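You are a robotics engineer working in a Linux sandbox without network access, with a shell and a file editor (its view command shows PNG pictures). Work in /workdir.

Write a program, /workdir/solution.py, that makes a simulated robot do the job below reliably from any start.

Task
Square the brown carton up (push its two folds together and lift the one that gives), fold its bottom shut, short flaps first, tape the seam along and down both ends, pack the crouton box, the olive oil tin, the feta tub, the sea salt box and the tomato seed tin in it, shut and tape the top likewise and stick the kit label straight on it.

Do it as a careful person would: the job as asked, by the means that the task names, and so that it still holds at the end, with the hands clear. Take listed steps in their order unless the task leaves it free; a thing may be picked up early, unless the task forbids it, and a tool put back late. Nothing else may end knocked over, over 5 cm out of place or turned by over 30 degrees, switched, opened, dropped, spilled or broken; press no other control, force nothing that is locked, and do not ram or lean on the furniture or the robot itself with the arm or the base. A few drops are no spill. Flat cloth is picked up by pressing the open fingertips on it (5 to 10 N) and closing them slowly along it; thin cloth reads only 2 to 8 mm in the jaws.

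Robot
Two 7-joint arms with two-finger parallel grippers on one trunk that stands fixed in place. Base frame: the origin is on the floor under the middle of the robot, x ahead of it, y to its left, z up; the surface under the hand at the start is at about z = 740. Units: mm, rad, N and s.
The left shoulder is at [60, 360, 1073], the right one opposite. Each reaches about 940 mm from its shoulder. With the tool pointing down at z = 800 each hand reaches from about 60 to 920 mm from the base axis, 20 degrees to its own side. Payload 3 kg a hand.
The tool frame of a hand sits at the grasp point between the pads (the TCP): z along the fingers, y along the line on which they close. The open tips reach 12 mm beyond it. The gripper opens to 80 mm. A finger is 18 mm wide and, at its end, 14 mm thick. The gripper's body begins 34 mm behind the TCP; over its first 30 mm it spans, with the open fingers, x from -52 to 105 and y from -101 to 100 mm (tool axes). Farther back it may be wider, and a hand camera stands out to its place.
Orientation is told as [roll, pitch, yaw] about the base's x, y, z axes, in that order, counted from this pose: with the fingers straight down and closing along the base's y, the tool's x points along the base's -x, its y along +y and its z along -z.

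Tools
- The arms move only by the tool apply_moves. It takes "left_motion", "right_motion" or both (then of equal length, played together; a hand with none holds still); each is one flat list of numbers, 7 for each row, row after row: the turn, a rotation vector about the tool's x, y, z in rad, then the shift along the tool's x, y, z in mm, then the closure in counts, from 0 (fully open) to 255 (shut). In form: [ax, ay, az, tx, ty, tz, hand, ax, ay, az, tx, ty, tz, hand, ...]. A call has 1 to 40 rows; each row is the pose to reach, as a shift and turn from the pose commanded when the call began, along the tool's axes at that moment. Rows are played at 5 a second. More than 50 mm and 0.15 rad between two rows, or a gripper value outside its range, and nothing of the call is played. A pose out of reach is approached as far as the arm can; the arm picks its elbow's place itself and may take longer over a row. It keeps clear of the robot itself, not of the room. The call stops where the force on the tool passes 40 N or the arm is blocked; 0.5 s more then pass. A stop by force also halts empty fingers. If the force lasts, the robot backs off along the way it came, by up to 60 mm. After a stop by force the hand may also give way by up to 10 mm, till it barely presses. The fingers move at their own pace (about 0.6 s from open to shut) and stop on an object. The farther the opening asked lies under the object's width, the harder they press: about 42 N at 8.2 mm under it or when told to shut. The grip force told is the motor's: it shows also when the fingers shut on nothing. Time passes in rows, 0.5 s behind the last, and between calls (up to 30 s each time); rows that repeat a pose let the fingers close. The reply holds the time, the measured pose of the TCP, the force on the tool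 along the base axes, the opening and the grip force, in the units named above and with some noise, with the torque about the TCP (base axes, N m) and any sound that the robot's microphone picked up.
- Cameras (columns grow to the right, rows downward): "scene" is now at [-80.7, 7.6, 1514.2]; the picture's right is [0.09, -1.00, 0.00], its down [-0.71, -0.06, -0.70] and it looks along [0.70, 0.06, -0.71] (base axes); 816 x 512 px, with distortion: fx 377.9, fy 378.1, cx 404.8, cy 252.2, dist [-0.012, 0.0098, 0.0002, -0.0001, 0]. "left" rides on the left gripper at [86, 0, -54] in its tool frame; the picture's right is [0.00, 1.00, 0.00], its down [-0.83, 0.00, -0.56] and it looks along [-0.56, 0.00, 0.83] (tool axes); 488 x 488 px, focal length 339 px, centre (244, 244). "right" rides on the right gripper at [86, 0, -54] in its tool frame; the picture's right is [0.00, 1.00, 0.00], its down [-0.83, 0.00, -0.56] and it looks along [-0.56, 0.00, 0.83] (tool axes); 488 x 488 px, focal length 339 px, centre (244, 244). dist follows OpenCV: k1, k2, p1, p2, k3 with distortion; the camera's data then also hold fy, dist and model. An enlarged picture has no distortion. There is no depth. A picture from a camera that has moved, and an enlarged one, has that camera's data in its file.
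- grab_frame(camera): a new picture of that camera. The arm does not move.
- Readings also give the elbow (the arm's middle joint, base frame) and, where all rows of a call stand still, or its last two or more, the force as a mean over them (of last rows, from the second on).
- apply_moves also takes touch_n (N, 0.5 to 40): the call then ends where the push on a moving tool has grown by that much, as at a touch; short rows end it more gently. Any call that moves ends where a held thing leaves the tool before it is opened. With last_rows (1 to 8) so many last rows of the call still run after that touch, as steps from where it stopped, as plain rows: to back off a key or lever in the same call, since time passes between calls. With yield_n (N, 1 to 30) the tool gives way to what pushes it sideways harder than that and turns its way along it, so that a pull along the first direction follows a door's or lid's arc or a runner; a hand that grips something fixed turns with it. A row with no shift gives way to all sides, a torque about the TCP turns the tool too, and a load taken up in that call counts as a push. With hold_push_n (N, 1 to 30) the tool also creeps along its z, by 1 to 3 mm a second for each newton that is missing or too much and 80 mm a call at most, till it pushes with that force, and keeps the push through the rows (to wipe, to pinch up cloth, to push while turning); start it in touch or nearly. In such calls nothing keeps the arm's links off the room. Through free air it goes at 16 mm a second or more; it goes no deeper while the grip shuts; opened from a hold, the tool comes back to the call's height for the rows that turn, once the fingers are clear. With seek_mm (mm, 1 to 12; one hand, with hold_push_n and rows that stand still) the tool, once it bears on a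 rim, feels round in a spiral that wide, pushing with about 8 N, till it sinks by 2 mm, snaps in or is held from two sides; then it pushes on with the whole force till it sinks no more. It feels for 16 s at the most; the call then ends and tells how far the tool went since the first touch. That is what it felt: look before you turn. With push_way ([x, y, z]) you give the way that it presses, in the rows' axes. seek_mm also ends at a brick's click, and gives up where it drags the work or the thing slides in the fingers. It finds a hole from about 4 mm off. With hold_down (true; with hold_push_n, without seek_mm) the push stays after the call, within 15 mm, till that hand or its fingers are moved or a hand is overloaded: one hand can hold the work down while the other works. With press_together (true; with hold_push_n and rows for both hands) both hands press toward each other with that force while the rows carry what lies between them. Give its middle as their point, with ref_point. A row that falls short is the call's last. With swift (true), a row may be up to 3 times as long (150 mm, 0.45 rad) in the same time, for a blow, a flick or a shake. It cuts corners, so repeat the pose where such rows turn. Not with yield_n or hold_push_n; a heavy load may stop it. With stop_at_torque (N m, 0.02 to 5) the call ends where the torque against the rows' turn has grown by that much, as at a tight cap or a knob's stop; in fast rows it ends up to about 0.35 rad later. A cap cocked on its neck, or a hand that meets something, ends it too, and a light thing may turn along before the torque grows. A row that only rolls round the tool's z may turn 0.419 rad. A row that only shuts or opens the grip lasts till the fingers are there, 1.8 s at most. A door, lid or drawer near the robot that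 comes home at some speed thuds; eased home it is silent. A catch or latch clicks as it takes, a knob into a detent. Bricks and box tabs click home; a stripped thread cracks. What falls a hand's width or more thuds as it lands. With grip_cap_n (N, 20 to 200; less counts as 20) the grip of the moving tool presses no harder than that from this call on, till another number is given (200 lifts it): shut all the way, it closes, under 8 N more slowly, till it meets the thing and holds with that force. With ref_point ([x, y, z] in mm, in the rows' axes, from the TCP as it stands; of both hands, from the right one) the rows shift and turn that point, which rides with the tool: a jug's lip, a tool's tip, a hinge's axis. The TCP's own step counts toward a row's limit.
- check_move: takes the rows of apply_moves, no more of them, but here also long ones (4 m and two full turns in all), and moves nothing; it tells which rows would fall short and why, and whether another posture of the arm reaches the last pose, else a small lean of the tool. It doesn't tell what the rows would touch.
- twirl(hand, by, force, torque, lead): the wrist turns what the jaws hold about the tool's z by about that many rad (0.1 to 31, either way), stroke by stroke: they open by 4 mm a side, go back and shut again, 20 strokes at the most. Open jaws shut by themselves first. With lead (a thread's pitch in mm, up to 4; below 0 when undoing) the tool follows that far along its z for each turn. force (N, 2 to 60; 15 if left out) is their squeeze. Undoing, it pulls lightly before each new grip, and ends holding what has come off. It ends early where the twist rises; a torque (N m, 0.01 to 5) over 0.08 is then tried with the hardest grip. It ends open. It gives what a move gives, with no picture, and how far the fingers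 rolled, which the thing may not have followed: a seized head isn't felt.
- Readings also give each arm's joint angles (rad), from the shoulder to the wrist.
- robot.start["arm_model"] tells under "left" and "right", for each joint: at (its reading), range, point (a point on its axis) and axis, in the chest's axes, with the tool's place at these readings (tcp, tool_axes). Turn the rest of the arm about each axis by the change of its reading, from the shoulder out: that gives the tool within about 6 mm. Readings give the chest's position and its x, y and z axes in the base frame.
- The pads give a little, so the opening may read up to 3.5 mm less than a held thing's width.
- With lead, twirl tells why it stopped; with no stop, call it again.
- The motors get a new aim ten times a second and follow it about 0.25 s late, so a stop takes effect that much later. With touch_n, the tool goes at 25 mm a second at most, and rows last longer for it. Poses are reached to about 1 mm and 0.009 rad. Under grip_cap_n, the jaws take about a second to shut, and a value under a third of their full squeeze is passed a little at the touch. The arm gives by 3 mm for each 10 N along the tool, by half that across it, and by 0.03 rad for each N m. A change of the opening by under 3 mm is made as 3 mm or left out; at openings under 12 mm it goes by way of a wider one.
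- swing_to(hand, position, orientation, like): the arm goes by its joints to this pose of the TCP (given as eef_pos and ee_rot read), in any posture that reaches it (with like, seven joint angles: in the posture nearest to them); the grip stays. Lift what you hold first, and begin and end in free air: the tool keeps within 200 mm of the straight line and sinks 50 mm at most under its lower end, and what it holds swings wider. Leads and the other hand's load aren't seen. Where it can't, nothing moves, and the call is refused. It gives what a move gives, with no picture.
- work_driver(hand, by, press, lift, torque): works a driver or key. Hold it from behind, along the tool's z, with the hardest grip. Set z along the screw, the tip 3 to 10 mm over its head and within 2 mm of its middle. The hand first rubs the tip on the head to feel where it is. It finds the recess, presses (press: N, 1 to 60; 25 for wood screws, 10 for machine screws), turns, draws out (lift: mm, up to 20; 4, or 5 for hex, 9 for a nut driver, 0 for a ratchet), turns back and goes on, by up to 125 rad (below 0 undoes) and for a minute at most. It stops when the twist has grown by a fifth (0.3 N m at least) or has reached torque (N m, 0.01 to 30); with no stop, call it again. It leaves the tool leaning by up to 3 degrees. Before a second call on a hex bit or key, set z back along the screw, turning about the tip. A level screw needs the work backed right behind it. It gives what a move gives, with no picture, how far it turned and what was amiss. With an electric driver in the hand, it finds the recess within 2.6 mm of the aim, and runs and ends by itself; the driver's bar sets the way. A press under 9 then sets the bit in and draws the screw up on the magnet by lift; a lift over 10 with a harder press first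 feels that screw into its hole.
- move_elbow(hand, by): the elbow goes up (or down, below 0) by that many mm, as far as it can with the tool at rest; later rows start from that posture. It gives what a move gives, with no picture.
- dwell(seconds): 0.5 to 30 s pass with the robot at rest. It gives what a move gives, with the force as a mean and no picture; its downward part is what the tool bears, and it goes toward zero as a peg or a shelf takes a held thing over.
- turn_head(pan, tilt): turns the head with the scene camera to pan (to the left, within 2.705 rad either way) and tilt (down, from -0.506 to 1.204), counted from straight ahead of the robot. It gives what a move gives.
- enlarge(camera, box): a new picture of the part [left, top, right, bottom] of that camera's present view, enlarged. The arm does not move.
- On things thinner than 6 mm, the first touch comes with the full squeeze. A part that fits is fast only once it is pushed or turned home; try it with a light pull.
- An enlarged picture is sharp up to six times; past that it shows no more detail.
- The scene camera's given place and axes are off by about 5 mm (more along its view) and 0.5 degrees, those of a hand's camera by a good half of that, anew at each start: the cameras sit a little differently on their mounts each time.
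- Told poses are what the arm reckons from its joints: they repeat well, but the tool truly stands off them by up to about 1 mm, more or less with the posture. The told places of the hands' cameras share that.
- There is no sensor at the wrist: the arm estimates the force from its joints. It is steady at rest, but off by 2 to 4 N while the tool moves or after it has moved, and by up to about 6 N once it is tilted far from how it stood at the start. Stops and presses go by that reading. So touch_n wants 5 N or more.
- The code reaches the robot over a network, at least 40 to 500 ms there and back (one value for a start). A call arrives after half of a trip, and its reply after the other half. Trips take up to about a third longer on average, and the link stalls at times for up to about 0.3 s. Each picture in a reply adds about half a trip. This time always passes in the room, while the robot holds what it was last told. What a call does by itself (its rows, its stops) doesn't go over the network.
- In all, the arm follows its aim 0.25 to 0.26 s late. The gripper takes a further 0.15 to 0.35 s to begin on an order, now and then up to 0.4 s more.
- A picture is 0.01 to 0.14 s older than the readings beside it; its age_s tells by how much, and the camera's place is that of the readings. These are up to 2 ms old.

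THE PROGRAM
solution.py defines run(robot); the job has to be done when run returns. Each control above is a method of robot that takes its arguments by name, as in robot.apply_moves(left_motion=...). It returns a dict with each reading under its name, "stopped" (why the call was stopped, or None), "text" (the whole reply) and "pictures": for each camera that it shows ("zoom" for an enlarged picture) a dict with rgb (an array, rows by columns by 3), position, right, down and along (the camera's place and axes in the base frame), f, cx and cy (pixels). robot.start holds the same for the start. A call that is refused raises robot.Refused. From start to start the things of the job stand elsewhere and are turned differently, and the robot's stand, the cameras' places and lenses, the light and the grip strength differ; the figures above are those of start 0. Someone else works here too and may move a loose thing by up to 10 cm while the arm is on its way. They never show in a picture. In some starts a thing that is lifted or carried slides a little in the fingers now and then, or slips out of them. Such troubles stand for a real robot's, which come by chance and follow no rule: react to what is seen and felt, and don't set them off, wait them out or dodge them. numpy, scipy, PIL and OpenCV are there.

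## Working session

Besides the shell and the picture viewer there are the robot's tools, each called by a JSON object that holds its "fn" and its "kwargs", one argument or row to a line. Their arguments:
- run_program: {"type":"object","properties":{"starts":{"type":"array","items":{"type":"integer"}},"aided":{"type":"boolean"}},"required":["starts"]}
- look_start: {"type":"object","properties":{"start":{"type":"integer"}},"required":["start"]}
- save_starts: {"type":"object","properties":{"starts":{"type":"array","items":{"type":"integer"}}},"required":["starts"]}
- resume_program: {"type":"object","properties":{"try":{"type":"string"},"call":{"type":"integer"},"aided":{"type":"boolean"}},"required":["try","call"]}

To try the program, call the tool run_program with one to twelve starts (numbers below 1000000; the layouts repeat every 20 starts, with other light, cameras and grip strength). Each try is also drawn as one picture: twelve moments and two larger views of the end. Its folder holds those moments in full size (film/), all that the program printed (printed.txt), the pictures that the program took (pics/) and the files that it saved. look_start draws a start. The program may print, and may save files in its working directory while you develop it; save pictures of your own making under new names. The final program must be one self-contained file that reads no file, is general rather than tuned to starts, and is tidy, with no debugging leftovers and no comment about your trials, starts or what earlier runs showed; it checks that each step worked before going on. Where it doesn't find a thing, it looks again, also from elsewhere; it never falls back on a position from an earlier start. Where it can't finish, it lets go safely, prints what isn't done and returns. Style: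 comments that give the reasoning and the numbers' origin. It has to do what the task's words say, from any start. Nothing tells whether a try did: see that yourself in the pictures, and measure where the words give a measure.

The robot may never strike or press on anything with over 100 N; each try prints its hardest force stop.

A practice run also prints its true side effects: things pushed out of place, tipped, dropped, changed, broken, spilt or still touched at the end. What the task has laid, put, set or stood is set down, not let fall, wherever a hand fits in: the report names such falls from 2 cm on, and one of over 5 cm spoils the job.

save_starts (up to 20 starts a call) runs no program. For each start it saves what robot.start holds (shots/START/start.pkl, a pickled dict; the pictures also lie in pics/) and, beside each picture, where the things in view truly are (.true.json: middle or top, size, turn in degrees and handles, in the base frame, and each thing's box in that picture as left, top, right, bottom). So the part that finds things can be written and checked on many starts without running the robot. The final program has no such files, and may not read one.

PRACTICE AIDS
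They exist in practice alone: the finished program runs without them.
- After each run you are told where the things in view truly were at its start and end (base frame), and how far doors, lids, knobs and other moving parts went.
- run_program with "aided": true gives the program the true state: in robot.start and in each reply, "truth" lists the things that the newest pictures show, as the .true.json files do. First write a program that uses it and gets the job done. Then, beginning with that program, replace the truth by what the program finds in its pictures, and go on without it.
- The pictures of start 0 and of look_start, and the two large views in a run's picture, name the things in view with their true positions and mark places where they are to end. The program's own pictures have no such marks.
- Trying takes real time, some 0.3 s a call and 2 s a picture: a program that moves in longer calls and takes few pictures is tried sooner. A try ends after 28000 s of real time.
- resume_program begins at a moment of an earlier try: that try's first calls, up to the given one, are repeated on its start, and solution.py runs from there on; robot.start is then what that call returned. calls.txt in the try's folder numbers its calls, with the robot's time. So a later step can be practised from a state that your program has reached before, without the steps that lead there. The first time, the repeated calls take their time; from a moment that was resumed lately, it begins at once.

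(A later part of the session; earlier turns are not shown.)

```bash
cd /workdir; cat src/50_job.py src/55_goods.py src/90_run.py
```

```text
# ---------------------------------------------------------------------------------------------
# Keeping track of the table

def above(x, y, z, yaw=0, pitch=0, hand='left'):
    """A step with open jaws pointing down, told for the left hand and mirrored for the right."""
    return np.array([x, y * SIDE[hand], z], float), rz(yaw * SIDE[hand]) @ ry(pitch) @ DOWN, 80


STAND_BY = (380, 540, 1100)  # here a hand is out of the head's sight of the table
# Turning the hands between the pictures tells where the cameras sit on them.
FIRST_LOOKS = (STAND_BY, (430, 330, 1080), (450, 240, 1080, -60), (600, 260, 1080, -130), (520, 300, 1060, -50, 30),
               (560, 190, 1100, 0, -8))
FURTHER_LOOKS = ((450, 520, 1020, 0, 15), (620, 480, 1020, -50, 15), (420, 400, 1000, 50), (680, 330, 1050, -20, 20),
                 (340, 200, 1020, 0, 15))


CLEAR_LEVEL = TABLE + 290  # over the flaps of the carton, whichever way up it stands
CARTON_SEEN = 0.42  # a right fit shows over half of the edges, a wrong one a third at most


class Job:
    """The robot, and where the things were last seen."""

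    def __init__(self, robot):
        self.arms = Arms(robot)
        self.eyes = Eyes(self.arms)
        self.room, self.seen, self.views = Room({}, 0), {}, []
        self.carton = self.clutter = self.tube_place = self.work_place = None
        self.gun_home = None
        self.zones = []  # points that the hands and the carton are going to need
        self.aloft = False  # whether the carton is in the air between the hands
        self.held, self.grip = {}, {}  # for each hand: the name of what it holds, and how it holds it
        self.packed = {}  # the goods in the carton, as blocks in its axes

    def put(self, name, place):
        self.seen[name], self.room.things[name] = place, THINGS[name][1](place)

    def remove(self, name):
        self.room.things.pop(name, None)

    def hold(self, hand, name, grip, balls):
        self.remove(name)
        self.held[hand], self.grip[hand], self.arms.load[hand] = name, grip, np.array(balls, float)
        self.arms.width[hand] = self.arms.opening(hand)

    def let_go(self, hand, opening):
        self.held.pop(hand, None)
        self.arms.width.pop(hand, None)
        self.arms.load[hand] = NO_LOAD
        self.arms.jaws(**{hand: opening})

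    def withdraw(self, why):
        """After a stop, take the hands out of the work. What they still hold, they keep."""
        arms = self.arms
        if self.aloft:
            self.aloft = False
            arms.move(touch=8, **{h: [shifted(arms.aim[h], -160 * Z)] for h in HANDS})
        arms.take(arms.robot.dwell(seconds=1.5))  # jaws that have lost a thing shut, and the thing comes to rest
        for hand in HANDS:
            if self.held.get(hand) == 'kit label':
                if f'({hand} hand): the held thing left' in why:
                    self.let_go(hand, 14)
            elif arms.opening(hand) < max(10, arms.width.get(hand, 0) - 8):
                self.let_go(hand, arms.opening(hand) + 14)
        for hand in HANDS[::-1]:  # the left hand may be holding the carton against the right one
            centres, radii = arms.balls(hand)
            low = CLEAR_LEVEL - (centres[:, 2] - radii)[len(ARM_RADII):].min()
            if low > 0:
                arms.ease(6, **{hand: [shifted(back(arms.aim[hand], 30), 20 * Z)]})
                arms.ease(25, **{hand: [shifted(arms.aim[hand], max(0, low - 20) * Z)]})

    def attempt(self, step, *more):
        """Do a step; where a move of it is stopped, withdraw and do it again."""
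        why = None
        for _ in range(5):
            try:
                if why:
                    self.withdraw(why)
                return step(self, *more)
            except (Stopped, self.arms.robot.Refused) as stop:
                why = str(stop)
                note('AGAIN', step.__name__, why[:90], [f'{f.name}:{f.lineno}' for f in _tb.extract_tb(stop.__traceback__)[1:]])  # DEV
        raise Unfinished(why)

    def round_about(self, *without):
        """The room with the carton in it, and without these things."""
        room = self.room.without(*without)
        room.things['carton'] = [self.carton.block()] if self.carton else []
        return room

    def blocks(self, *without):
        return self.round_about(*without).blocks()

    def go(self, **paths):
        """Take the hands, one after the other, to the first steps of their paths."""
        for hand, path in paths.items():
            self.arms.travel(hand, path, self.room.blocks() + (self.carton.outline()[1] if self.carton else []), len(paths) == 1)

    def stand_by(self, *hands):
        self.go(**{h: [above(*STAND_BY, hand=h)] for h in hands})

    def seek(self, name, views, reach=None):
        """Find a thing within reach of where it was, or anywhere."""
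        find, _, size = THINGS[name]
        area = WHOLE_TABLE if reach is None else near(THINGS[name][1](self.seen[name])[0].centre, size + reach)
        place = find(views, area, self.blocks(name))
        if place is not None:
            self.put(name, place)
        return place is not None

    def search(self, names, views=(), hands=HANDS):
        """Look from more and more places till the things are found."""
        views = list(views)
        for look in (None,) + FURTHER_LOOKS:
            if look:
                self.go(**{h: [above(*look, hand=h)] for h in hands})
                views += [self.eyes.hand(h) for h in hands]
            names = [name for name in names if not self.seek(name, views)]
            if not names:
                return
        raise Unfinished('cannot find the ' + ' or the '.join(names))

    def find_again(self, name):
        hands = [h for h in HANDS if h not in self.held]
        self.remove(name)
        self.arms.lift(CLEAR_LEVEL, *hands)
        self.stand_by(*hands)
        self.search([name], self.overview() + [self.eyes.hand(h) for h in hands], hands)

    def look(self, name, hands):
        """Look at a thing again from where the hands are; tells by how much it has moved."""
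        old = THINGS[name][1](self.seen[name])
        views = [self.eyes.hand(h) for h in hands]
        if not self.seek(name, views, 15):
            views.append(self.eyes.scene(near(old[0].centre, THINGS[name][2] + 120)))
            if not self.seek(name, views, 120):
                self.find_again(name)
                return np.inf
        return max(cdist(a.corners(), b.corners()).min(1).max() for a, b in zip(old, self.room.things[name]))

    def overview(self):
        return [self.eyes.scene((300, 1000, y - 200, y + 200), TABLE + 120) for y in (430, 0, -430)]

    def look_round(self):
        """Someone may have moved something; tells whether it is so."""
        self.stand_by(*HANDS)
        views, before = self.overview() + [self.eyes.hand(h) for h in HANDS], dict(self.room.things)
        for name in THINGS.keys() & before.keys():
            old = self.seen[name]
            if self.seek(name, views, 15) or self.seek(name, views, 120):
                if cdist(before[name][0].corners(), self.room.things[name][0].corners()).min(1).max() < 9:
                    self.put(name, old)  # that came from closer pictures
        return any(norm(before[name][0].centre - self.room.things[name][0].centre) > 0 for name in before)

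    def see_carton(self, hands, spread=(5, 3, 1, 4)):
        """Measure the carton from where the hands are; tells by how much its corners have moved."""
        old, blocks = self.carton, self.room.blocks()
        self.views = [self.eyes.hand(h) for h in hands] + [self.eyes.scene(near(old.xy, 190), old.origin[2] + FLAP)]
        # Once the flaps are creased, tape may hold them down or not.
        guesses = [old] + [old.with_flaps(CREASED if old.taped else SHUT, not old.taped)] * int(old.flaps.min() > 30)
        c, quality = max((find_carton(self.views, g, blocks, spread) for g in guesses), key=lambda f: f[1])
        if quality < CARTON_SEEN:
            note('carton not there q%.2f' % quality)  # DEV
            self.views[-1] = self.eyes.scene(near(old.xy, 290), old.origin[2] + FLAP)
            c, quality = max((search_carton(self.views, g, blocks, spread) for g in guesses), key=lambda f: f[1])
        note('carton', _f(c.xy), _f([c.yaw, c.skew], 1), _f(c.flaps), c.taped, 'q%.2f' % quality, true_carton())  # DEV
        if quality < CARTON_SEEN:
            raise Unfinished('cannot find the carton')
        self.carton = c
        return norm(c.xy - old.xy) + 2.6 * abs(c.yaw - old.yaw)

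    def look_at_carton(self, guess, spread=(7, 4, 1, 4)):
        """Measure the carton well, with the hands over its ends."""
        self.carton = guess
        for _ in range(3):
            self.go(**{h: [self.carton.view_from(SIDE[h])] for h in HANDS})
            if self.see_carton(HANDS, spread) < 50:
                break
        return self.carton

    def come_to_carton(self, paths):
        """Take the hands to the first steps of paths(carton), and see that it has stayed where it was."""
        for _ in range(4):
            c = self.carton
            self.go(**paths(c))
            if self.see_carton(list(paths(c))) < 7:
                self.carton = c
                return c
            if not self.held:
                self.look_at_carton(self.carton)
        raise Unfinished('the carton does not stay in its place')


def survey(job):
    """Look at the table from all sides, calibrate the cameras and find everything."""
    arms, eyes = job.arms, job.eyes
    arms.move(FAST, **{h: [(np.r_[arms.aim[h][0][:2] - (30, 0), STAND_BY[2]], arms.aim[h][1], 80),
                           above(*STAND_BY, hand=h)] for h in HANDS})
    eyes.aim_head()
    views = job.overview()
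    for look in FIRST_LOOKS:
        arms.move(FAST, **{h: [above(*look, hand=h)] for h in HANDS})
        views += [eyes.hand(h) for h in HANDS]
    eyes.mounts, eyes.tints = calibrate(views), tints(views)
    for v in views:
        v.tint(eyes.tints[v.camera])
    job.search(THINGS, views)
    job.room.front = find_front(views, job.blocks())
    leaflet = find_leaflet(views, job.room.front)
    if leaflet:  # only an obstacle, which need not be there
        job.room.things['leaflet'] = [leaflet]
    job.clutter = find_clutter(views, job.blocks(), job.room.front)


# ---------------------------------------------------------------------------------------------
# Handling the goods

GENTLE = 20  # the lightest grip there is; the goods are light cartons and tubs


def drag(arms, force, **paths):
    """Press on a thing with the fingertips and draw it along: they hold better than the table does."""
    arms.move(25, **{h: [shifted(p[0], 14 * Z)] for h, p in paths.items()})
    arms.move(CREEP, **{h: [shifted(p[0], 4 * Z)] for h, p in paths.items()})
    if arms.press(force, 16, **{h: -Z for h in paths}):
        arms.move(**{h: [shifted(s, arms.aim[h][0] - p[0][0]) for s in p] for h, p in paths.items()})
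    arms.nudge(**{h: 12 * Z for h in paths})
    arms.nudge(FAST, **{h: 90 * Z for h in paths})


def hand_for(box):
    return 'left' if box.centre[1] > -60 else 'right'


def easiest(hand, options, blocks):
    """Of several paths, the one with most room for the hand and most freedom for the arm."""
    def worth(path):
        return min(gap_to(blocks, *path), 14) + 25 * min(margin(**{hand: [shifted(path[0], 70 * Z)] + path}), 0.4)

    return max(options, key=worth)


def draw_out(job, name):
    """Slide one of the goods to where the hand has room to grasp it. If it is hemmed in, a neighbour goes first."""
    def slid(*without):
        """Where it would go without these things, and whether it could be grasped there."""
        goal = job.round_about(name, *without).for_good(box, job.clutter, sliding=True)
        return goal, graspable(goal, job.blocks(name, *without))

    box, hand = job.seen[name], hand_for(job.seen[name])
    goal, helps = slid()
    if not helps:
        for other in sorted(GOODS.keys() & job.room.things.keys() - {name}, key=lambda n: norm(job.seen[n].centre - box.centre)):
            if graspable(job.seen[other], job.blocks(other)) and slid(other)[1]:
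                return job.attempt(set_aside, other, skin(standing(box.centre, 0, (260, 260, 1))))
    by = goal.centre - box.centre
    presses = [(box.at((0, 0, box.half[2] + 12)), rz(yaw) @ ry(lean) @ DOWN, 12)
               for lean in (0, -12) for yaw in range(-180, 180, 15)]
    path = easiest(hand, [[p, shifted(p, by)] for p in presses], job.blocks(name))
    job.go(**{hand: [shifted(path[0], 70 * Z)] + path})
    if job.look(name, [hand]) < 12:
        box = job.seen[name]
        drag(job.arms, 6, **{hand: [shifted(p, box.at((0, 0, box.half[2] + 12)) - path[0][0]) for p in path]})
        job.put(name, Box(box.centre + by, box.axes, 2 * box.half))


def tipping(box, step):
    """The steps that tip a block from its side or end about a lower edge, well past its balance."""
    edge = box.centre - box.half[2] * Z - box.half[0] * step[1][:, 0]
    return [placed(shifted(step, -edge, 0), edge, rotmat(np.radians(a) * step[1][:, 1])) for a in range(11, 56, 11)]


def pick(job, name):
    """Take one of the goods from the table; tells with which hand. The grip is its block in the tool's axes."""
    arms = job.arms
    for hand, held in job.held.items():
        if held == name:
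            return hand
    for _ in range(8):
        if name not in job.room.things:
            job.find_again(name)
        hand = hand_for(job.seen[name])

        def grasps():
            """What has fallen on its side or end is laid flat, unless it fits into the carton as it is."""
            box = job.seen[name]
            steps = [grasp(box, turned) for turned in (0, 180)]
            return [[step] + tipping(box, step) * int(box.half[2] > box.half[0]) for step in steps]

        path = easiest(hand, grasps(), job.blocks(name))
        if gap_to(job.blocks(name), path[0]) < 7:
            draw_out(job, name)
            continue
        job.go(**{hand: [shifted(path[0], 70 * Z)] + path})
        arms.jaws(rest=0, cap=200, **{hand: path[0][2]})
        if job.look(name, [hand]) > 25:
            continue
        box, (step, *tips) = job.seen[name], min(grasps(), key=lambda g: distance(g[0], path[0])[1])
        if gap_to(job.blocks(name), step) < 4:
            continue
        arms.move(25, **{hand: [shifted(step, 45 * Z), shifted(step, 24 * Z)]})
        if not arms.move(touch=10, **{hand: [step]}):
            arms.jaws(cap=GENTLE, **{hand: 0})
            if tips:
                arms.move(6, **{hand: tips})
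                job.remove(name)
            elif abs(arms.opening(hand) + 1.5 - 2 * box.half[1]) < 5:
                p, r = arms.pose(hand)
                job.hold(hand, name, Box((box.centre - p) @ r * (1, 0, 1), r.T @ box.axes, 2 * box.half),
                         [(0, 0, 14, norm(box.half))])
                arms.move(**{hand: [shifted(step, 20 * Z, 0)]})
                arms.lift(TABLE + 170, hand)
                return hand
            arms.jaws(**{hand: step[2]})
        arms.nudge(25, **{hand: 70 * Z})
    raise Unfinished(f'cannot pick up the {name}')


def set_aside(job, name, *avoid):
    """Put one of the goods down where it is out of the way of the work, and of further points to avoid."""
    arms = job.arms
    hand = pick(job, name)
    box = job.round_about().for_good(job.seen[name], np.concatenate([job.clutter, *job.zones, *avoid]))
    step = easiest(hand, [[grasp(box, turned)] for turned in (0, 180)], job.blocks())[0]
    job.go(**{hand: [shifted(step, 70 * Z, 0), step]})
    arms.move(25, **{hand: [shifted(step, 15 * Z, 0)]})
    arms.move(CREEP, touch=8, **{hand: [shifted(step, 0, 0)]})
    job.let_go(hand, step[2])
    arms.nudge(25, **{hand: 70 * Z})
    job.put(name, box)


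def clear_for(job, *choices):
    job.zones = [choice.zone for choice in choices]
    for name in GOODS:
        if any(name in choice.hinder for choice in choices):
            job.attempt(set_aside, name)


# ---------------------------------------------------------------------------------------------
# The whole job

STAGES = ((survey, 'finding the things'), (square_up, 'opening the carton'), (stand_square, 'squaring it up'),
          (shut, 'folding the bottom'), (tape, 'taping the bottom'), (turn_upright, 'turning it upright'),
          (stand_square, 'standing it where it is packed'), (pack, 'packing'), (shut, 'folding the top'), (tape, 'taping the top'), (stick_label, 'sticking on the label'))


def give_up(job):
    """Set down what the hands hold, and take them out of the work."""
    job.withdraw('')
    for hand, name in list(job.held.items()):
        if name == 'tape gun':
            put_gun_back(job)
        elif name in GOODS:
            set_aside(job, name)
        else:
            job.let_go(hand, 40)
    job.stand_by(*HANDS)


def run(robot):
    job = Job(robot)
    for i, (stage, _) in enumerate(STAGES):
        try:
            job.attempt(stage)
        except Unfinished as why:
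            print(f'Not done ({why}):', ', '.join(words for _, words in STAGES[i:]))
            with contextlib.suppress(Unfinished):
                job.attempt(give_up)
            return
    print('The carton is packed, taped and labelled.')
```

```bash
cd /workdir; cat src/60_erect.py src/67_tape.py src/70_pack.py
```

```text
# ---------------------------------------------------------------------------------------------
# Squaring the carton up

def slide_flat(job, goal):
    """Draw the flat carton to the goal with both hands, pressing on it where they reach best."""
    def paths(x, y):
        places = np.linspace(job.seen['flat carton'], goal, 5)
        return pair([[placed(((x, y + s * 100, TABLE + 24), leaning(s, 0), FOLD_OPENING), np.r_[p[:2], 0], rz(p[2]))
                      for s in (1, -1)] for p in places])

    def worth(spot):
        way = paths(*spot)
        return (min(margin(**way), 0.2) + min(gap_to(job.blocks('flat carton'), *way['left'], *way['right']), 14) / 50
                - norm(spot) / 5000)

    spot = max(itertools.product((0, -80), (0, 70, -70)), key=worth)
    job.go(**{h: [shifted(path[0], 90 * Z), *path] for h, path in paths(*spot).items()})
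    if job.look('flat carton', HANDS) < 15:
        drag(job.arms, 7, **paths(*spot))
        job.put('flat carton', goal)


def make_room(job):
    """Choose the places of the whole job, clear them, and slide the flat carton to the first one."""
    flat, room = job.seen['flat carton'], job.room.without('flat carton')
    squaring = room.for_squaring(flat)
    room = room.without(*squaring.hinder)
    _, before, landing, packing = room.for_turning()
    tube = room.without(*before.hinder, *landing.hinder, *packing.hinder).for_tube(squaring.place, before.place)
    job.tube_place, job.work_place = tube.place, before.place
    choices = squaring, tube, before, landing, packing
    note('plan', *[f'[{_f(c.place)}] {c.cost:.0f} {c.hinder or ""}' for c in choices], 'flat', _f(flat))  # DEV
    clear_for(job, *choices)
    if norm(squaring.place - flat) > 0:
        slide_flat(job, squaring.place)


def open_tube(job):
    """Push the folds together till the tube is at its stop, and hold it by its short walls."""
    arms, flat = job.arms, job.seen['flat carton']
    arms.move(25, **pair([folds(flat, 2, 8, 60), folds(flat, 2, 8, 12)]))
    arms.move(CREEP, **pair([folds(flat, 2, 8), folds(flat, 2)]))
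    try:
        arms.move(**pair([folds(flat, angle) for angle in np.linspace(2, 30, 12)]))
    except Stopped:
        return False
    arms.move(**pair([folds(flat, angle) for angle in np.linspace(34, 126, 24)]))
    middle = np.r_[flat[:2], TABLE + 175] + rz(flat[2]) @ (0, 50, 0)
    arms.move(**pair([tube_grip(middle, rz(flat[2]), 8)]))
    free = {h: arms.force(h) for h in HANDS}
    arms.move(CREEP, **pair([tube_grip(middle, rz(flat[2]), -4)]))
    note('tube grip', [_f((arms.force(h) - free[h]) @ rz(flat[2])) for h in HANDS])  # DEV
    return True


def square_up(job):
    """Open the flat carton and stand it on its top flaps."""
    arms = job.arms
    if job.carton:
        return
    for _ in range(5):
        make_room(job)
        flat, (*xy, yaw) = job.seen['flat carton'], job.tube_place
        job.go(**pair([folds(flat, 2, 8, 110)] + erecting(flat, job.tube_place)))
        moved = job.look('flat carton', HANDS)
        note('flat', _f(job.seen['flat carton'], 1), 'moved %.1f' % moved, true_carton())  # DEV
        if moved > 9:
            continue
        if open_tube(job):
            break
        arms.move(**pair([folds(flat, 2, 8, 5), folds(flat, 2, 8, 110)]))
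    else:
        raise Unfinished('the carton does not open')
    job.remove('flat carton')
    job.aloft = True
    arms.nudge(**{h: 60 * Z for h in HANDS})
    arms.move(15, **pair(tube_turn(xy, yaw)))
    stood, *away = tube_release(xy, yaw)
    job.carton = Carton(xy, yaw - 43, True, 13)  # let go, the tube springs back to about 103 degrees
    arms.move(20, rest=0, **pair([[shifted(s, 14 * Z) for s in stood]]))
    arms.move(CREEP, **pair([stood]))
    job.aloft = False
    arms.move(**pair(away[:2]))
    arms.ease(FAST, **pair(away[2:]))


def carry_square(job, goal):
    """Take the carton by its short flaps, pull it square and set it down at the goal."""
    arms, c = job.arms, job.carton

    def grips(carton, opening, up=0):
        return [carton.short_flap_grip(SIDE[h], opening, up) for h in HANDS]

    now = np.r_[c.xy, c.yaw, c.skew]
    way = [Carton(x[:2], x[2], c.bottom_up, x[3]) for x in np.linspace(now, np.r_[goal, 0], 8)]
    job.go(**pair([grips(c, 48, 60), grips(c, 48), grips(way[-1], 48)]))
    arms.jaws(rest=0, cap=200, left=48, right=48)
    arms.move(20, **pair([grips(c, 48)]))
    arms.jaws(left=0, right=0)
    if all(1 < arms.opening(h) < 6 for h in HANDS):
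        arms.move(**pair([grips(there, 0, 9) for there in way]))
        arms.move(CREEP, **pair([grips(way[-1], 0)]))
        job.carton = way[-1]
    arms.jaws(left=40, right=40)
    arms.nudge(25, left=60 * Z, right=60 * Z)


def stand_square(job):
    for _ in range(4):
        c = job.look_at_carton(job.carton, (10, 5, 5, 4))
        if abs(c.skew) < 2.5 and norm((np.r_[c.xy, c.yaw] - job.work_place) * (1, 1, 2)) < 12:
            return
        carry_square(job, job.work_place)
    raise Unfinished('the carton does not stay square')


# ---------------------------------------------------------------------------------------------
# Taping

def take_gun(job):
    arms = job.arms

    def grip():
        return shifted(placed(GUN_GRIP, *job.seen['tape gun']), 0, 42)

    if 'tape gun' not in job.room.things:
        job.find_again('tape gun')
    for _ in range(5):
        job.go(right=[shifted(back(grip(), 70), 60 * Z), grip()])
        if job.look('tape gun', ['right']) > 25:
            continue
        arms.move(25, right=[back(grip(), 70), back(grip(), 30)])
        if not arms.move(touch=10, right=[grip()]):
            arms.jaws(cap=200, right=0)
            if abs(arms.opening('right') - 22) < 4:
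                job.gun_home = job.gun_home or job.seen['tape gun']
                job.hold('right', 'tape gun', GUN_GRIP, np.c_[(GUN_BALLS[:, :3] - GUN_GRIP[0]) @ GUN_GRIP[1], GUN_BALLS[:, 3]])
                arms.nudge(right=30 * Z)
                arms.nudge(25, right=80 * Z)
                return
            arms.jaws(right=42)
        arms.move(25, right=[back(grip(), 70)])
    raise Unfinished('cannot pick up the tape gun')


def put_gun_back(job):
    arms = job.arms
    if 'right' not in job.held:
        take_gun(job)
    step = placed(job.grip['right'], *job.gun_home)
    job.go(right=[shifted(step, 110 * Z), step])
    arms.move(25, right=[shifted(step, 40 * Z)])
    arms.move(6, right=[shifted(step, 8 * Z)])  # a gun that has tipped in the jaws lands 20 mm early
    arms.move(CREEP, right=[shifted(step, Z)])
    job.let_go('right', 42)
    job.put('tape gun', job.gun_home)
    arms.ease(25, right=[back(arms.aim['right'], 60), shifted(back(arms.aim['right'], 60), 60 * Z)])


def lay_tape(job):
    """Run the gun up the right end, along the seam and down the left end, and cut the tape."""
    def hold(c):
        """The left hand shuts both flaps with its open jaws, which leave the tape's lane free."""
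        return [c.fingers_on(1, 0, 62, height, 64, 50) for height in (120, 60, 0)]

    def gun(y, height, angle):
        return placed(job.grip['right'], *c.gun(y, height, angle))

    def roller():
        """Where the roller is aimed: along the seam, and above the top."""
        return ((gun_at(arms.aim['right'], job.grip['right'])[0] - c.origin) @ c.frame - 7.5 * Z)[1:]

    def tell(tag):  # DEV
        note(tag, _f(roller(), 1), 'F', _f(arms.force('right') @ c.frame), 'T', _f(arms.reading['right_torque'] @ c.frame, 1), '|', _f(arms.force('left') @ c.frame), arms.heard.count('rip'), 'snap' in arms.heard)  # DEV

    arms = job.arms
    if 'right' not in job.held:
        take_gun(job)
    c = job.come_to_carton(lambda c: {'right': [placed(job.grip['right'], *c.gun(*way)) for way in [(-175, 80, 5)] + TAPE_WAY],
                                      'left': hold(c)})
    grip = find_gun_grip(job.views, arms.pose('right'), job.grip['right'])
    if grip is None:
        put_gun_back(job)
        raise Stopped('the gun does not sit right in the jaws')
    job.grip['right'] = grip
    true_gun()  # DEV
    arms.move(20, left=hold(c)[1:2])
    free = {'left': arms.force('left')}
    arms.move(7, left=hold(c)[2:])
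    arms.press(20, 14, free, left=-Z)
    tell('held')  # DEV
    arms.move(25, right=[gun(-175, 80, 5), gun(-170, -45, 5)])
    arms.move(right=[gun(-150, -45, 5), gun(-144, -45, 5)])
    # The roller, 12 mm in radius, presses with about 6 N when aimed 7 mm too deep. The arm's reading of
    # the force is too rough to go by alone; but the tape rips when it sticks, which it does from 4 N on.
    free, arms.heard = {'right': arms.force('right')}, ''
    for wall in range(-131, -118, 2):
        stuck = 'rip' in arms.heard
        arms.move(CREEP, right=[gun(wall, -45, 5)])
        if stuck:
            break
    tell('wall')  # DEV
    if 'rip' not in arms.heard:
        raise Stopped('the tape does not stick')
    arms.move(6, right=[gun(wall, -3, 5)] + [gun(-END - (-END - wall) * cos(a), -3 + 12.5 * sin(a), 5) for a in (20, 45, 70, 90)]
              + [gun(-105, 9.5, 5)])
    tell('corner')  # DEV
    arms.press(7, 6, free, right=-Z)
    top = roller()[1]
    tell('top')  # DEV
    arms.move(right=[gun(-20, top, 5)])
    # 100 mm of tape hold the flaps down.
    arms.nudge(6, left=12 * Z)
    arms.ease(FAST, left=[shifted(arms.aim['left'], c.frame @ (0, 110, 110))])
    job.stand_by('left')
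    arms.move(right=[gun(112, top, 5)])
    tell('end')  # DEV
    # To roll down the end the gun must trail far over, and the left hand must hold the carton again.
    arms.move(right=[gun(112, 24, 5)] + [gun(112, 24, angle) for angle in np.linspace(5, -58, 9)])
    holds = [c.steadying(height) for height in (70, 0, -8)]
    job.go(left=holds)
    arms.move(20, left=[shifted(holds[1], 10 * Z)])
    free = {'left': arms.force('left')}
    arms.move(CREEP, left=[holds[1]])
    arms.press(18, 11, free, left=-Z)
    tell('held')  # DEV
    # Pressed on while it rounds this corner, the roller would hook behind it.
    arms.move(5, right=[gun(118, 14, -58)] + [gun(END + 16 * sin(a), 16 * cos(a), -58) for a in (0, 30, 60, 90)]
              + [gun(END + 17, -14, -58)])
    # Pushed down the wall ahead of the hand, it would dig in and shove the carton. So it presses step by step.
    wall, deepest = END + 9, END + 1
    for height in (-14, -32, -47, -52, -TAIL):
        arms.move(6, right=[gun(wall + 9, roller()[1], -58), gun(wall + 9, height, -58)])
        arms.heard = ''
        for y in np.arange(wall + 1.5, deepest, -1.5):
            arms.move(CREEP, right=[gun(y, height, -58)])
            if 'rip' in arms.heard:
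                wall, deepest = y, y - 3.5
                break
        tell('wall')  # DEV
    wall = roller()[0]
    for angle in range(-48, -27, 4):  # tipped up, the gun sets its blade on the tape
        arms.move(right=[gun(wall, -TAIL, angle)])
        if 'snap' in arms.heard:
            break
    tell(angle)  # DEV
    job.carton = c.with_flaps(SHUT, True)
    arms.move(right=[gun(150, -TAIL, angle)])
    arms.ease(25, right=[gun(150, -50, -55), gun(148, 35, -55)], left=[shifted(holds[0], 30 * Z)])
    job.stand_by('left')
    arms.ease(30, right=[gun(100, 45, -50), gun(60, 45, 5), gun(-175, 70, 5)])


def tape(job):
    for _ in range(3):
        job.attempt(lay_tape)
        job.attempt(put_gun_back)
        c = job.look_at_carton(job.carton)
        DEBUG[:] = [0]; note('taped', _f(taped_share(job.views, c), 2), _f([d.min() for d in DEBUG[1:]], 2)); DEBUG.clear()  # DEV
        if c.taped and taped_share(job.views, c).min() > 0.7:
            return
    raise Unfinished('the tape does not hold all along')


# ---------------------------------------------------------------------------------------------
# Turning the carton upright and packing it

def turn_upright(job):
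    arms, c = job.arms, job.carton
    if not c.bottom_up:
        return
    job.look_round()
    height, before, landing, packing = job.room.for_turning(np.r_[c.xy, c.yaw])
    note('turn', height, *[f'[{_f(c.place)}] {c.cost:.0f} {c.hinder or ""}' for c in (before, landing, packing)])  # DEV
    clear_for(job, before, landing, packing)
    goal = Carton(landing.place[:2], landing.place[2], False, -c.skew)

    def grip(gap, up=0):
        return wall_grip(np.r_[c.xy, height + up], c.yaw, 0, gap)

    job.go(**pair([grip(18, 130)] + turn_over(c, goal, height)))
    if job.see_carton(HANDS) > 7:
        job.look_at_carton(job.carton)
        raise Stopped('the carton has been moved')
    job.carton = c
    arms.move(25, **pair([grip(18, 35)]))
    arms.move(**pair([grip(12), grip(6)]))
    free = {h: arms.force(h) for h in HANDS}
    arms.move(CREEP, **pair([grip(-3.3)]))
    note('wall grip', [_f((arms.force(h) - free[h]) @ c.frame) for h in HANDS])  # DEV
    *way, stood = turn_over(c, goal, height)
    job.aloft = True
    arms.move(18, **pair(way + [[shifted(s, 35 * Z) for s in stood]]))
    job.carton, job.work_place = goal, packing.place
    arms.move(**pair([[shifted(s, 8 * Z) for s in stood]]))
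    arms.move(CREEP, **pair([stood]))
    job.aloft = False
    apart = {h: SIDE[h] * goal.frame @ Y for h in HANDS}
    arms.nudge(6, **{h: 18 * apart[h] for h in HANDS})
    arms.nudge(25, **{h: 130 * Z + 20 * apart[h] for h in HANDS})


FLOOR = TABLE + 2 * CARD  # on the short flaps; between them the floor is one layer lower
RIM = TABLE + 98  # the underside of the short flaps when they are shut


def see_packed(job, name, hand):
    """Look down into the carton for one of the goods, and note where it lies in it."""
    job.packed.pop(name, None)
    looks = [job.carton.inside(y, CARRY_LEVEL, 80) for y in (-35, 35)]  # two pictures tell how high it lies
    job.go(**{hand: looks})
    views = [job.eyes.hand(hand)]
    job.arms.move(25, **{hand: looks[1:]})
    job.see_carton([hand])
    c, views = job.carton, views + job.views[:1]
    walls = [standing(np.multiply(out, (SHORT / 2 + 60, LONG / 2 + 60)), 0, (*(420 - 300 * np.abs(out)), 185))
             for out in ((1, 0), (-1, 0), (0, 1), (0, -1))]  # thick, to shut out all that lies round the carton
    others = [c.box(b) for b in walls + list(job.packed.values())]
    box = find_good(name, views, near(c.xy, 150), others, FLOOR - 2)
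    if box:
        job.packed[name] = Box((box.centre - np.r_[c.xy, 0]) @ c.frame, c.frame.T @ box.axes, 2 * box.half)
    t = _P.truth[name]; note('packed', name, name in job.packed and _f([*job.packed[name].centre, job.packed[name].yaw(), 2 * job.packed[name].half[2]]), 'true', _f((np.array(t['centre']) - c.origin * (1, 1, 0)) @ c.frame), round(t['yaw'] - c.yaw), t['tilt'])  # DEV
    return name in job.packed


def push_to_end(job, hand, end, box):
    """The hand is too long to reach the ends; but jaws that open behind a thing push it there."""
    arms, c = job.arms, job.carton
    width, over = 2 * box.half[1], top_of(box) + 20
    arms.move(20, **{hand: [c.inside(0, over + 20, arms.aim[hand][2])]})
    arms.jaws(cap=200, **{hand: 0})
    arms.move(**{hand: [c.inside(-end * 26, over, 0, -end * 10)]})
    if arms.move(touch=9, **{hand: [c.inside(-end * 26, LOWEST, 0, -end * 10)]}):
        # There is no room behind it, so the fingertips draw it along by its top.
        arms.move(6, **{hand: [shifted(arms.aim[hand], c.frame @ (0, end * y, -2)) for y in (0, 35)]})
    else:
        last = end * (LONG / 2 - 4 - width - 54)  # a finger's outer face is 54 from the middle of the open jaws
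        arms.move(6, **{hand: [c.inside(0, LOWEST, 0)] + [c.inside(last * u, LOWEST, 80 * u) for u in np.linspace(0, 1, 12)]})
        arms.move(6, **{hand: [c.inside(0, LOWEST + 5, 60)]})


def lower_in(job, hand, end):
    """Set the thing down in the middle, on what lies there, or a little toward an end. Returns its block."""
    arms, held = job.arms, job.grip[hand]
    floor = max([FLOOR - CARD * (end == 0)] + [top_of(b) for b in job.packed.values()
                                              if b.distance(np.array([26, end * 20, b.centre[2]])) < 12])
    level = max(LOWEST, floor + held.centre[2] + held.half[2])
    c = job.come_to_carton(lambda c: {hand: c.reaching_in(level, end)})
    arms.move(25, **{hand: [c.inside(0, TABLE + 180, 0)]})
    # Its fingers may have let the thing slide down, so the hand feels for the floor.
    if not arms.move(touch=9, **{hand: [c.inside(0, level + 24, 0), c.inside(end * 20, level + 10, 0, end * 9)]}):
        arms.move(CREEP, touch=7, **{hand: [c.inside(end * 20, level, 0, end * 9)]})
    note('lowered', 'level %.1f' % level, _f(arms.pose(hand)[0], 1), _f(arms.force(hand) @ c.frame), _f(arms.joints(hand), 1))  # DEV
    if arms.pose(hand)[0][2] > level + 19:
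        raise Stopped('something is in the way in the carton')
    job.let_go(hand, 2 * held.half[1] + 12)
    return standing((26, end * 28), 0, 2 * held.half, floor)


def put_in(job, name, end):
    """Pack one of the goods, unless it is there already, and see that it lies where it should."""
    def settle(box):
        if end:
            push_to_end(job, hand, end, box)
        arms.move(20, **{hand: [job.carton.inside(0, z, arms.aim[hand][2]) for z in (top_of(box) + 30, CARRY_LEVEL)]})
        if not see_packed(job, name, hand):
            raise Stopped(f'the {name} is not in the carton')

    arms, hand = job.arms, hand_for(job.seen[name])
    job.stand_by(*[h for h in HANDS if h != hand and abs(arms.aim[h][0][1]) < 400])
    lost = name not in job.room.things and name not in job.held.values()
    if not (lost and see_packed(job, name, hand)):
        hand = pick(job, name)
        settle(lower_in(job, hand, end))
    for _ in range(3 * abs(end)):
        if (end * job.packed[name].corners()[:, 1]).min() < 50:  # the open jaws will need that room in the middle
            job.go(**{hand: job.carton.reaching_in(LOWEST, end)})
            settle(job.packed[name])
    if top_of(job.packed[name]) > RIM:
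        raise Unfinished(f'the {name} stands too high in the carton')


def pack(job):
    """The two long things go to the ends; the other three are stacked between them, 90 mm high."""
    for name, end in zip(GOODS, (1, -1, 0, 0, 0)):
        if name not in job.packed:
            job.attempt(put_in, name, end)
    job.look_at_carton(job.carton)
```

```bash
cd /workdir; cat src/30_view.py src/32_fit.py src/38_eyes.py
```

```text
# ---------------------------------------------------------------------------------------------
# Pictures and cameras

class View:
    """A picture with its camera. The mount's error, once known, is taken off the told place."""

    def __init__(self, picture, camera):
        self.camera = camera
        self.rgb = np.ascontiguousarray(picture['rgb'])
        self.f = picture['f']
        self.centre = np.array([picture['cx'], picture['cy']])
        self.told = (np.array(picture['position'], float),
                     Rotation.from_matrix(np.c_[picture['right'], picture['down'], picture['along']]).as_matrix())
        self.eye, self.axes = self.told
        self.size = np.array(self.rgb.shape[1::-1])
        self.smooth = cv2.GaussianBlur(self.rgb.astype(np.uint16) * 256, (0, 0), 0.7)
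        self.screen = np.zeros(self.rgb.shape[:2], np.uint8)  # 1 where the robot is in the way
        self.cast = 0

    def tint(self, cast):
        self.cast = cast
        return self

    def light(self, uv):
        """The logarithm of red, green and blue: an edge then has the same step in sun and in shade."""
        return np.log(sample(self.smooth, uv) / np.float32(256) + 25)

    def hsv(self, points):
        """Hue, saturation and value at points in the room."""
        rgb = sample(self.smooth, self.project(points)) / np.float32(255 * 256)
        h, s, v = np.moveaxis(cv2.cvtColor(rgb.reshape(1, -1, 3), cv2.COLOR_RGB2HSV).reshape(rgb.shape), -1, 0)
        return h - self.cast, s, v

    def mount(self, error):
        """error: shift (mm) and rotation vector (rad) in the camera's own axes."""
        eye, a = self.told
        self.eye, self.axes = eye + a @ error[:3], a @ rotmat(error[3:])
        return self

    def project(self, points):
        d = (np.asarray(points, float) - self.eye) @ self.axes
        return self.centre + self.f * d[..., :2] / np.maximum(d[..., 2:], 1e-3)

    def rays(self, uv):
        d = (np.asarray(uv, float) - self.centre) / self.f
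        return unit(np.concatenate([d, np.ones_like(d[..., :1])], -1) @ self.axes.T)

    def inside(self, uv, rim=2):
        return ((uv >= rim) & (uv <= self.size - rim)).all(-1)

    def shows(self, points, boxes=()):
        """Whether points are in the picture, and hidden neither by the robot nor by the boxes."""
        uv = self.project(points)
        seen = self.inside(uv, 3) & (sample(self.screen, uv) < 0.5)
        for box in boxes:
            seen &= ~box.hides(points, self.eye)
        return seen


def sample(image, uv):
    """Bilinear values of an image at points of any shape; the border is repeated."""
    flat = (np.asarray(uv) - PIXEL).reshape(-1, 2).astype(np.float32)
    count = len(flat)
    flat = np.concatenate([flat, np.zeros((-count % 1024, 2), np.float32)]).reshape(-1, 1024, 2)
    out = cv2.remap(image, flat, None, cv2.INTER_LINEAR, borderMode=cv2.BORDER_REPLICATE)
    return out.reshape((-1,) + image.shape[2:])[:count].reshape(np.shape(uv)[:-1] + image.shape[2:])


PIXEL = 0.5  # picture coordinates count from the corner of the first pixel, arrays from its middle


def plane_grid(x0, x1, y0, y1, step, z):
    gx, gy = np.meshgrid(np.arange(x0, x1, step), np.arange(y0, y1, step), indexing='ij')
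    return np.stack([gx, gy, np.full(gx.shape, float(z))], -1)


def shared_marks(views):
    """Marks that pictures have in common: each mark's picture and place in it, and pairs of marks."""
    step, level = 1.25, TABLE + 30
    sift = cv2.SIFT_create(2000, contrastThreshold=0.015)
    places, codes = [], []
    for v in views:
        # Seen from straight above, a mark looks the same from every camera.
        ray = v.rays(v.size / 2)
        x, y, _ = v.eye + ray * (level - v.eye[2]) / ray[2]
        grid = plane_grid(max(200, x - 350), x + 350, y - 420, y + 420, step, level)
        top = sample(cv2.cvtColor(v.rgb, cv2.COLOR_RGB2GRAY), v.project(grid))
        keys, code = sift.detectAndCompute(top, cv2.erode(v.shows(grid).astype(np.uint8), np.ones((9, 9))))
        places.append(grid[0, 0] + step * np.array([(k.pt[1], k.pt[0], 0) for k in keys]).reshape(-1, 3))
        codes.append(code)
    first = np.cumsum([0] + [len(p) for p in places])
    pairs = []
    for i, j in itertools.combinations(range(len(views)), 2):
        if norm(views[i].eye - views[j].eye) < 30 or min(len(places[i]), len(places[j])) < 2:
            continue
        gap = (codes[i] ** 2).sum(1)[:, None] + (codes[j] ** 2).sum(1) - 2 * codes[i] @ codes[j].T
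        gap[cdist(places[i], places[j]) > 90] = 400 ** 2  # more than the parallax of any of the things
        best, (least, second) = gap.argmin(1), np.partition(gap, 1, 1)[:, :2].T
        sure = (least < 0.55 * second) & (least < 250 ** 2) & (gap.argmin(0)[best] == np.arange(len(best)))
        pairs += [(first[i] + k, first[j] + best[k]) for k in np.flatnonzero(sure)]
    return (np.repeat(np.arange(len(views)), np.diff(first)),
            np.concatenate([v.project(p) for v, p in zip(views, places)]), np.array(pairs).reshape(-1, 2))


def calibrate(views):
    """How each camera sits on its mount; the views are corrected by it.

    The rays to one mark must meet. The hands move by known amounts between the pictures, which
    fixes the scale and the place of the whole.
    """
    picture, uv, pairs = shared_marks(views)
    cameras = sorted({v.camera for v in views})
    # The sizes of the errors, as the robot's description gives them.
    spread = np.array([[5, 5, 8, .009, .009, .009] if c == 'scene' else [3, 3, 3, .005, .005, .005] for c in cameras])

    def rays(x, marks):
        eye, ray = np.zeros((2,) + marks.shape + (3,))
        for n, v in enumerate(views):
            v.mount((x.reshape(-1, 6) * spread)[cameras.index(v.camera)])
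            mine = picture[marks] == n
            eye[mine], ray[mine] = v.eye, v.rays(uv[marks[mine]])
        return eye, ray

    def pair_miss(x):
        eye, ray = rays(x, pairs)
        return ((eye[:, 1] - eye[:, 0]) * unit(np.cross(ray[:, 0], ray[:, 1]))).sum(1)[:, None]

    def solve(miss, x, softs):
        for soft in softs:  # wrong matches are weighed down step by step
            weight = 1 / (1 + (norm(miss(x)) / soft) ** 2)
            weight *= np.sqrt(min(1, 600 / (weight ** 2).sum())) / soft  # many marks share one error of the arm
            x = least_squares(lambda x: np.r_[(miss(x) * weight[:, None]).ravel(), x], x, max_nfev=3).x
        return x

    x = solve(pair_miss, np.zeros(spread.size), (6, 3))
    # A mark in three or more pictures also fixes depth, which a pair leaves free.
    good = pairs[norm(pair_miss(x)) < 3]
    _, track = connected_components(coo_matrix((np.ones(len(good)), good.T), (len(uv),) * 2), directed=False)
    length = np.bincount(track)
    pictures = np.bincount(np.unique(np.c_[track, picture], axis=0)[:, 0])
    marks = np.flatnonzero(((length >= 3) & (length == pictures))[track])
    track = np.unique(track[marks], return_inverse=True)[1]

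    def track_miss(x):
        eye, ray = rays(x, marks)
        across = np.eye(3) - ray[:, :, None] * ray[:, None]
        a, b = np.zeros((track.max() + 1, 3, 3)), np.zeros((track.max() + 1, 3, 1))
        np.add.at(a, track, across)
        np.add.at(b, track, across @ eye[..., None])
        return (across @ (np.linalg.solve(a, b)[track] - eye[..., None]))[..., 0]

    x = solve(track_miss, x, (4, 2, 1, 0.7, 0.7))
    rays(x, marks)
    return dict(zip(cameras, x.reshape(-1, 6) * spread))


WOOD = 25  # the table's hue; each camera's colour cast is taken off so that it shows this


def tints(views):
    """By how much each camera shifts the hue of the wood, which covers most of the table."""
    grid, hues = plane_grid(440, 760, -700, 700, 8.0, TABLE), {}
    for v in views:
        h, s, _ = v.hsv(grid)
        hues.setdefault(v.camera, []).extend(h[v.shows(grid) & (h > 10) & (h < 48) & (s > 0.2)])
    return {camera: np.percentile(h, 30) - WOOD if h else 0 for camera, h in hues.items()}


def colour(view, points, hue, width, pale=0.2):
    """0 to 1: how well the picture has this hue at the points. Glare only takes saturation away."""
    h, s, _ = view.hsv(points)
    return np.clip(2 - 2 * np.abs(wrap(h - hue)) / width, 0, 1) * np.clip(s / pale - 0.5, 0, 1)


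def whiteness(view, points, dark=0.45):
    _, s, v = view.hsv(points)
    return np.clip(2.5 - s / 0.1, 0, 1) * np.clip((v - dark) / 0.2, 0, 1)


def mean_of_views(views, points, measure, boxes=()):
    """Mean of measure(view, points) over the pictures that show each point; 0 where none does."""
    total, count = np.zeros((2,) + points.shape[:-1], np.float32)
    for v in views:
        seen = v.shows(points, boxes)
        if seen.any():
            total[seen] += measure(v, points[seen])
            count += seen
    return total / np.maximum(count, 1)


def fit(model, guess, spread, views, others=(), pitch=7.0, rounds=(1, 0.3, 0.1)):
    """Lay a model's edges on the edges in the pictures.

    model(numbers) gives edges (pairs of ends) and the blocks that can hide them. The numbers are
    sought within about twice the spread. Returns them and the share of the seen edges that lie on
    an edge of a picture.
    """
    x, spread = np.array(guess, float), np.array(spread, float)
    rng = np.random.default_rng(0)
    ends = model(x)[0]
    counts = np.maximum(1, norm(ends[:, 1] - ends[:, 0]) // pitch).astype(int)
    which = np.repeat(np.arange(len(ends)), counts)
    part = np.concatenate([(np.arange(n) + 0.5) / n for n in counts])[:, None]
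    half, quality = 40, 0.0  # a profile across an edge has 2 * half + 1 samples

    def points(numbers):
        e, blocks = model(numbers)
        return e[which, 0] * (1 - part) + e[which, 1] * part, unit(e[which, 1] - e[which, 0]), blocks

    for scale in rounds:
        p, along, blocks = points(x)
        moved = [points(x + 0.01 * d)[0] for d in np.diag(spread * scale)]
        slopes, peaks, steps = [], [], []
        for v in views:
            seen = v.shows(p, list(blocks) + list(others))
            uv = v.project(p[seen])
            tangent = v.project(p[seen] + along[seen]) - uv
            # An edge seen end on tells nothing.
            long = norm(tangent) > 0.3 * v.f / norm(p[seen] - v.eye)
            if long.sum() < 4:
                continue
            seen[seen], uv, tangent = long, uv[long], unit(tangent[long])
            across = tangent[:, ::-1] * [1, -1]
            slope = np.stack([((v.project(m[seen]) - uv) * across).sum(1) for m in moved], 1) / 0.01
            step = max(0.25, 2.5 * np.percentile(norm(slope), 90) / half)
            line = uv[:, None] + across[:, None] * (np.arange(-half, half + 1) * step)[:, None]
            shift = across[:, None] * max(0.8, step * 0.6)
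            jump = sum(v.light(line + shift + t * tangent[:, None]) - v.light(line - shift + t * tangent[:, None])
                       for t in (-2, 0, 2)) / 3
            strength = norm(jump)
            crest = strength >= ndimage.maximum_filter1d(strength, 3, axis=1)
            peaks.append(crest * strength ** 2 / (strength ** 2 + 0.12 ** 2))
            slopes.append(slope / step)
            steps.append(np.full(len(slope), step))
        if not slopes:
            return x, 0.0
        slopes, peaks, steps = np.concatenate(slopes), np.concatenate(peaks), np.concatenate(steps)
        rows, reach = np.arange(len(slopes)), np.arange(-12, 13)
        width = 4.0 if scale == rounds[-1] else 2.5
        pull = np.exp(ndimage.grey_dilation(np.log(peaks + 1e-4), structure=-0.5 * (reach[None] / width) ** 2))
        pull[:, [0, -1]] = pull.mean()

        def score(d):
            at = np.clip(d @ slopes.T + half, 0, 2 * half - 1e-6)
            i = at.astype(int)
            return (pull[rows, i] * (i + 1 - at) + pull[rows, i + 1] * (at - i)).mean(1)

        # Draw trials, then draw again round the best of them, ever closer.
        trials = np.r_[np.zeros((1, len(x))), rng.normal(0, 1, (500 if scale == 1 else 150, len(x)))]
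        for size in (0.4, 0.25, 0.15, 0.08, 0.04, 0.02):
            best = trials[np.argsort(-score(trials))[:6]]
            trials = np.r_[best, np.repeat(best, 20, 0) + rng.normal(0, size, (120, len(x)))]
        scores = score(trials)
        x, quality = x + trials[scores.argmax()] * spread * scale, scores.max()
    return x, quality


class Eyes:
    """Takes pictures, with the mounts' errors and the colour casts taken off and the robot masked."""

    BALL = unit(np.array([p for p in itertools.product((-1, 0, 1), repeat=3) if any(p)])) * 1.15

    def __init__(self, arms):
        self.arms, self.mounts, self.tints, self.wide = arms, {}, {}, None

    def robot_parts(self):
        for hand in HANDS:
            p, r = self.arms.pose(hand)
            for centre, radius in zip(arm_balls(self.arms.joints(hand), hand), ARM_RADII):
                yield centre + radius * self.BALL
            yield MIRROR[hand] @ SHOULDER + (85, 110, 130) * self.BALL
            for points in ([b.at(Box.CORNERS * (b.half + 2)) for b in HAND_BOXES]
                           + [finger(self.arms.opening(hand), s) * (1.3, 1, 1) for s in (1, -1)]):
                yield p + points @ r.T

    def view(self, picture, camera):
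        v = View(picture, camera).mount(self.mounts.get(camera, np.zeros(6))).tint(self.tints.get(camera, 0))
        for points in self.robot_parts():
            ahead = points[(points - v.eye) @ v.axes[:, 2] > 40]
            if len(ahead) > 2:
                cv2.fillConvexPoly(v.screen, cv2.convexHull(v.project(ahead).astype(np.int32)), 1)
        v.screen = cv2.dilate(v.screen, np.ones((9, 9)))
        return v

    def hand(self, hand):
        return self.view(self.arms.robot.grab_frame(camera=hand)['pictures'][hand], hand)

    def aim_head(self):
        """Turn the head to the table once; the scene camera's error is known for this place alone."""
        self.arms.take(self.arms.robot.turn_head(pan=0, tilt=0.85))
        self.wide = View(self.arms.robot.grab_frame(camera='scene')['pictures']['scene'], 'scene')

    def scene(self, area, top=TABLE + 80):
        """An enlarged picture of an area of the table (x from, to, y from, to) up to a height."""
        uv = self.wide.project(np.array(list(itertools.product(area[:2], area[2:], (TABLE, top)))))
        low = np.clip(uv.min(0), 0, self.wide.size - 60)
        box = np.r_[low, np.clip(uv.max(0), low + 60, self.wide.size)].round().astype(int)
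        return self.view(self.arms.robot.enlarge(camera='scene', box=box.tolist())['pictures']['zoom'], 'scene')
```

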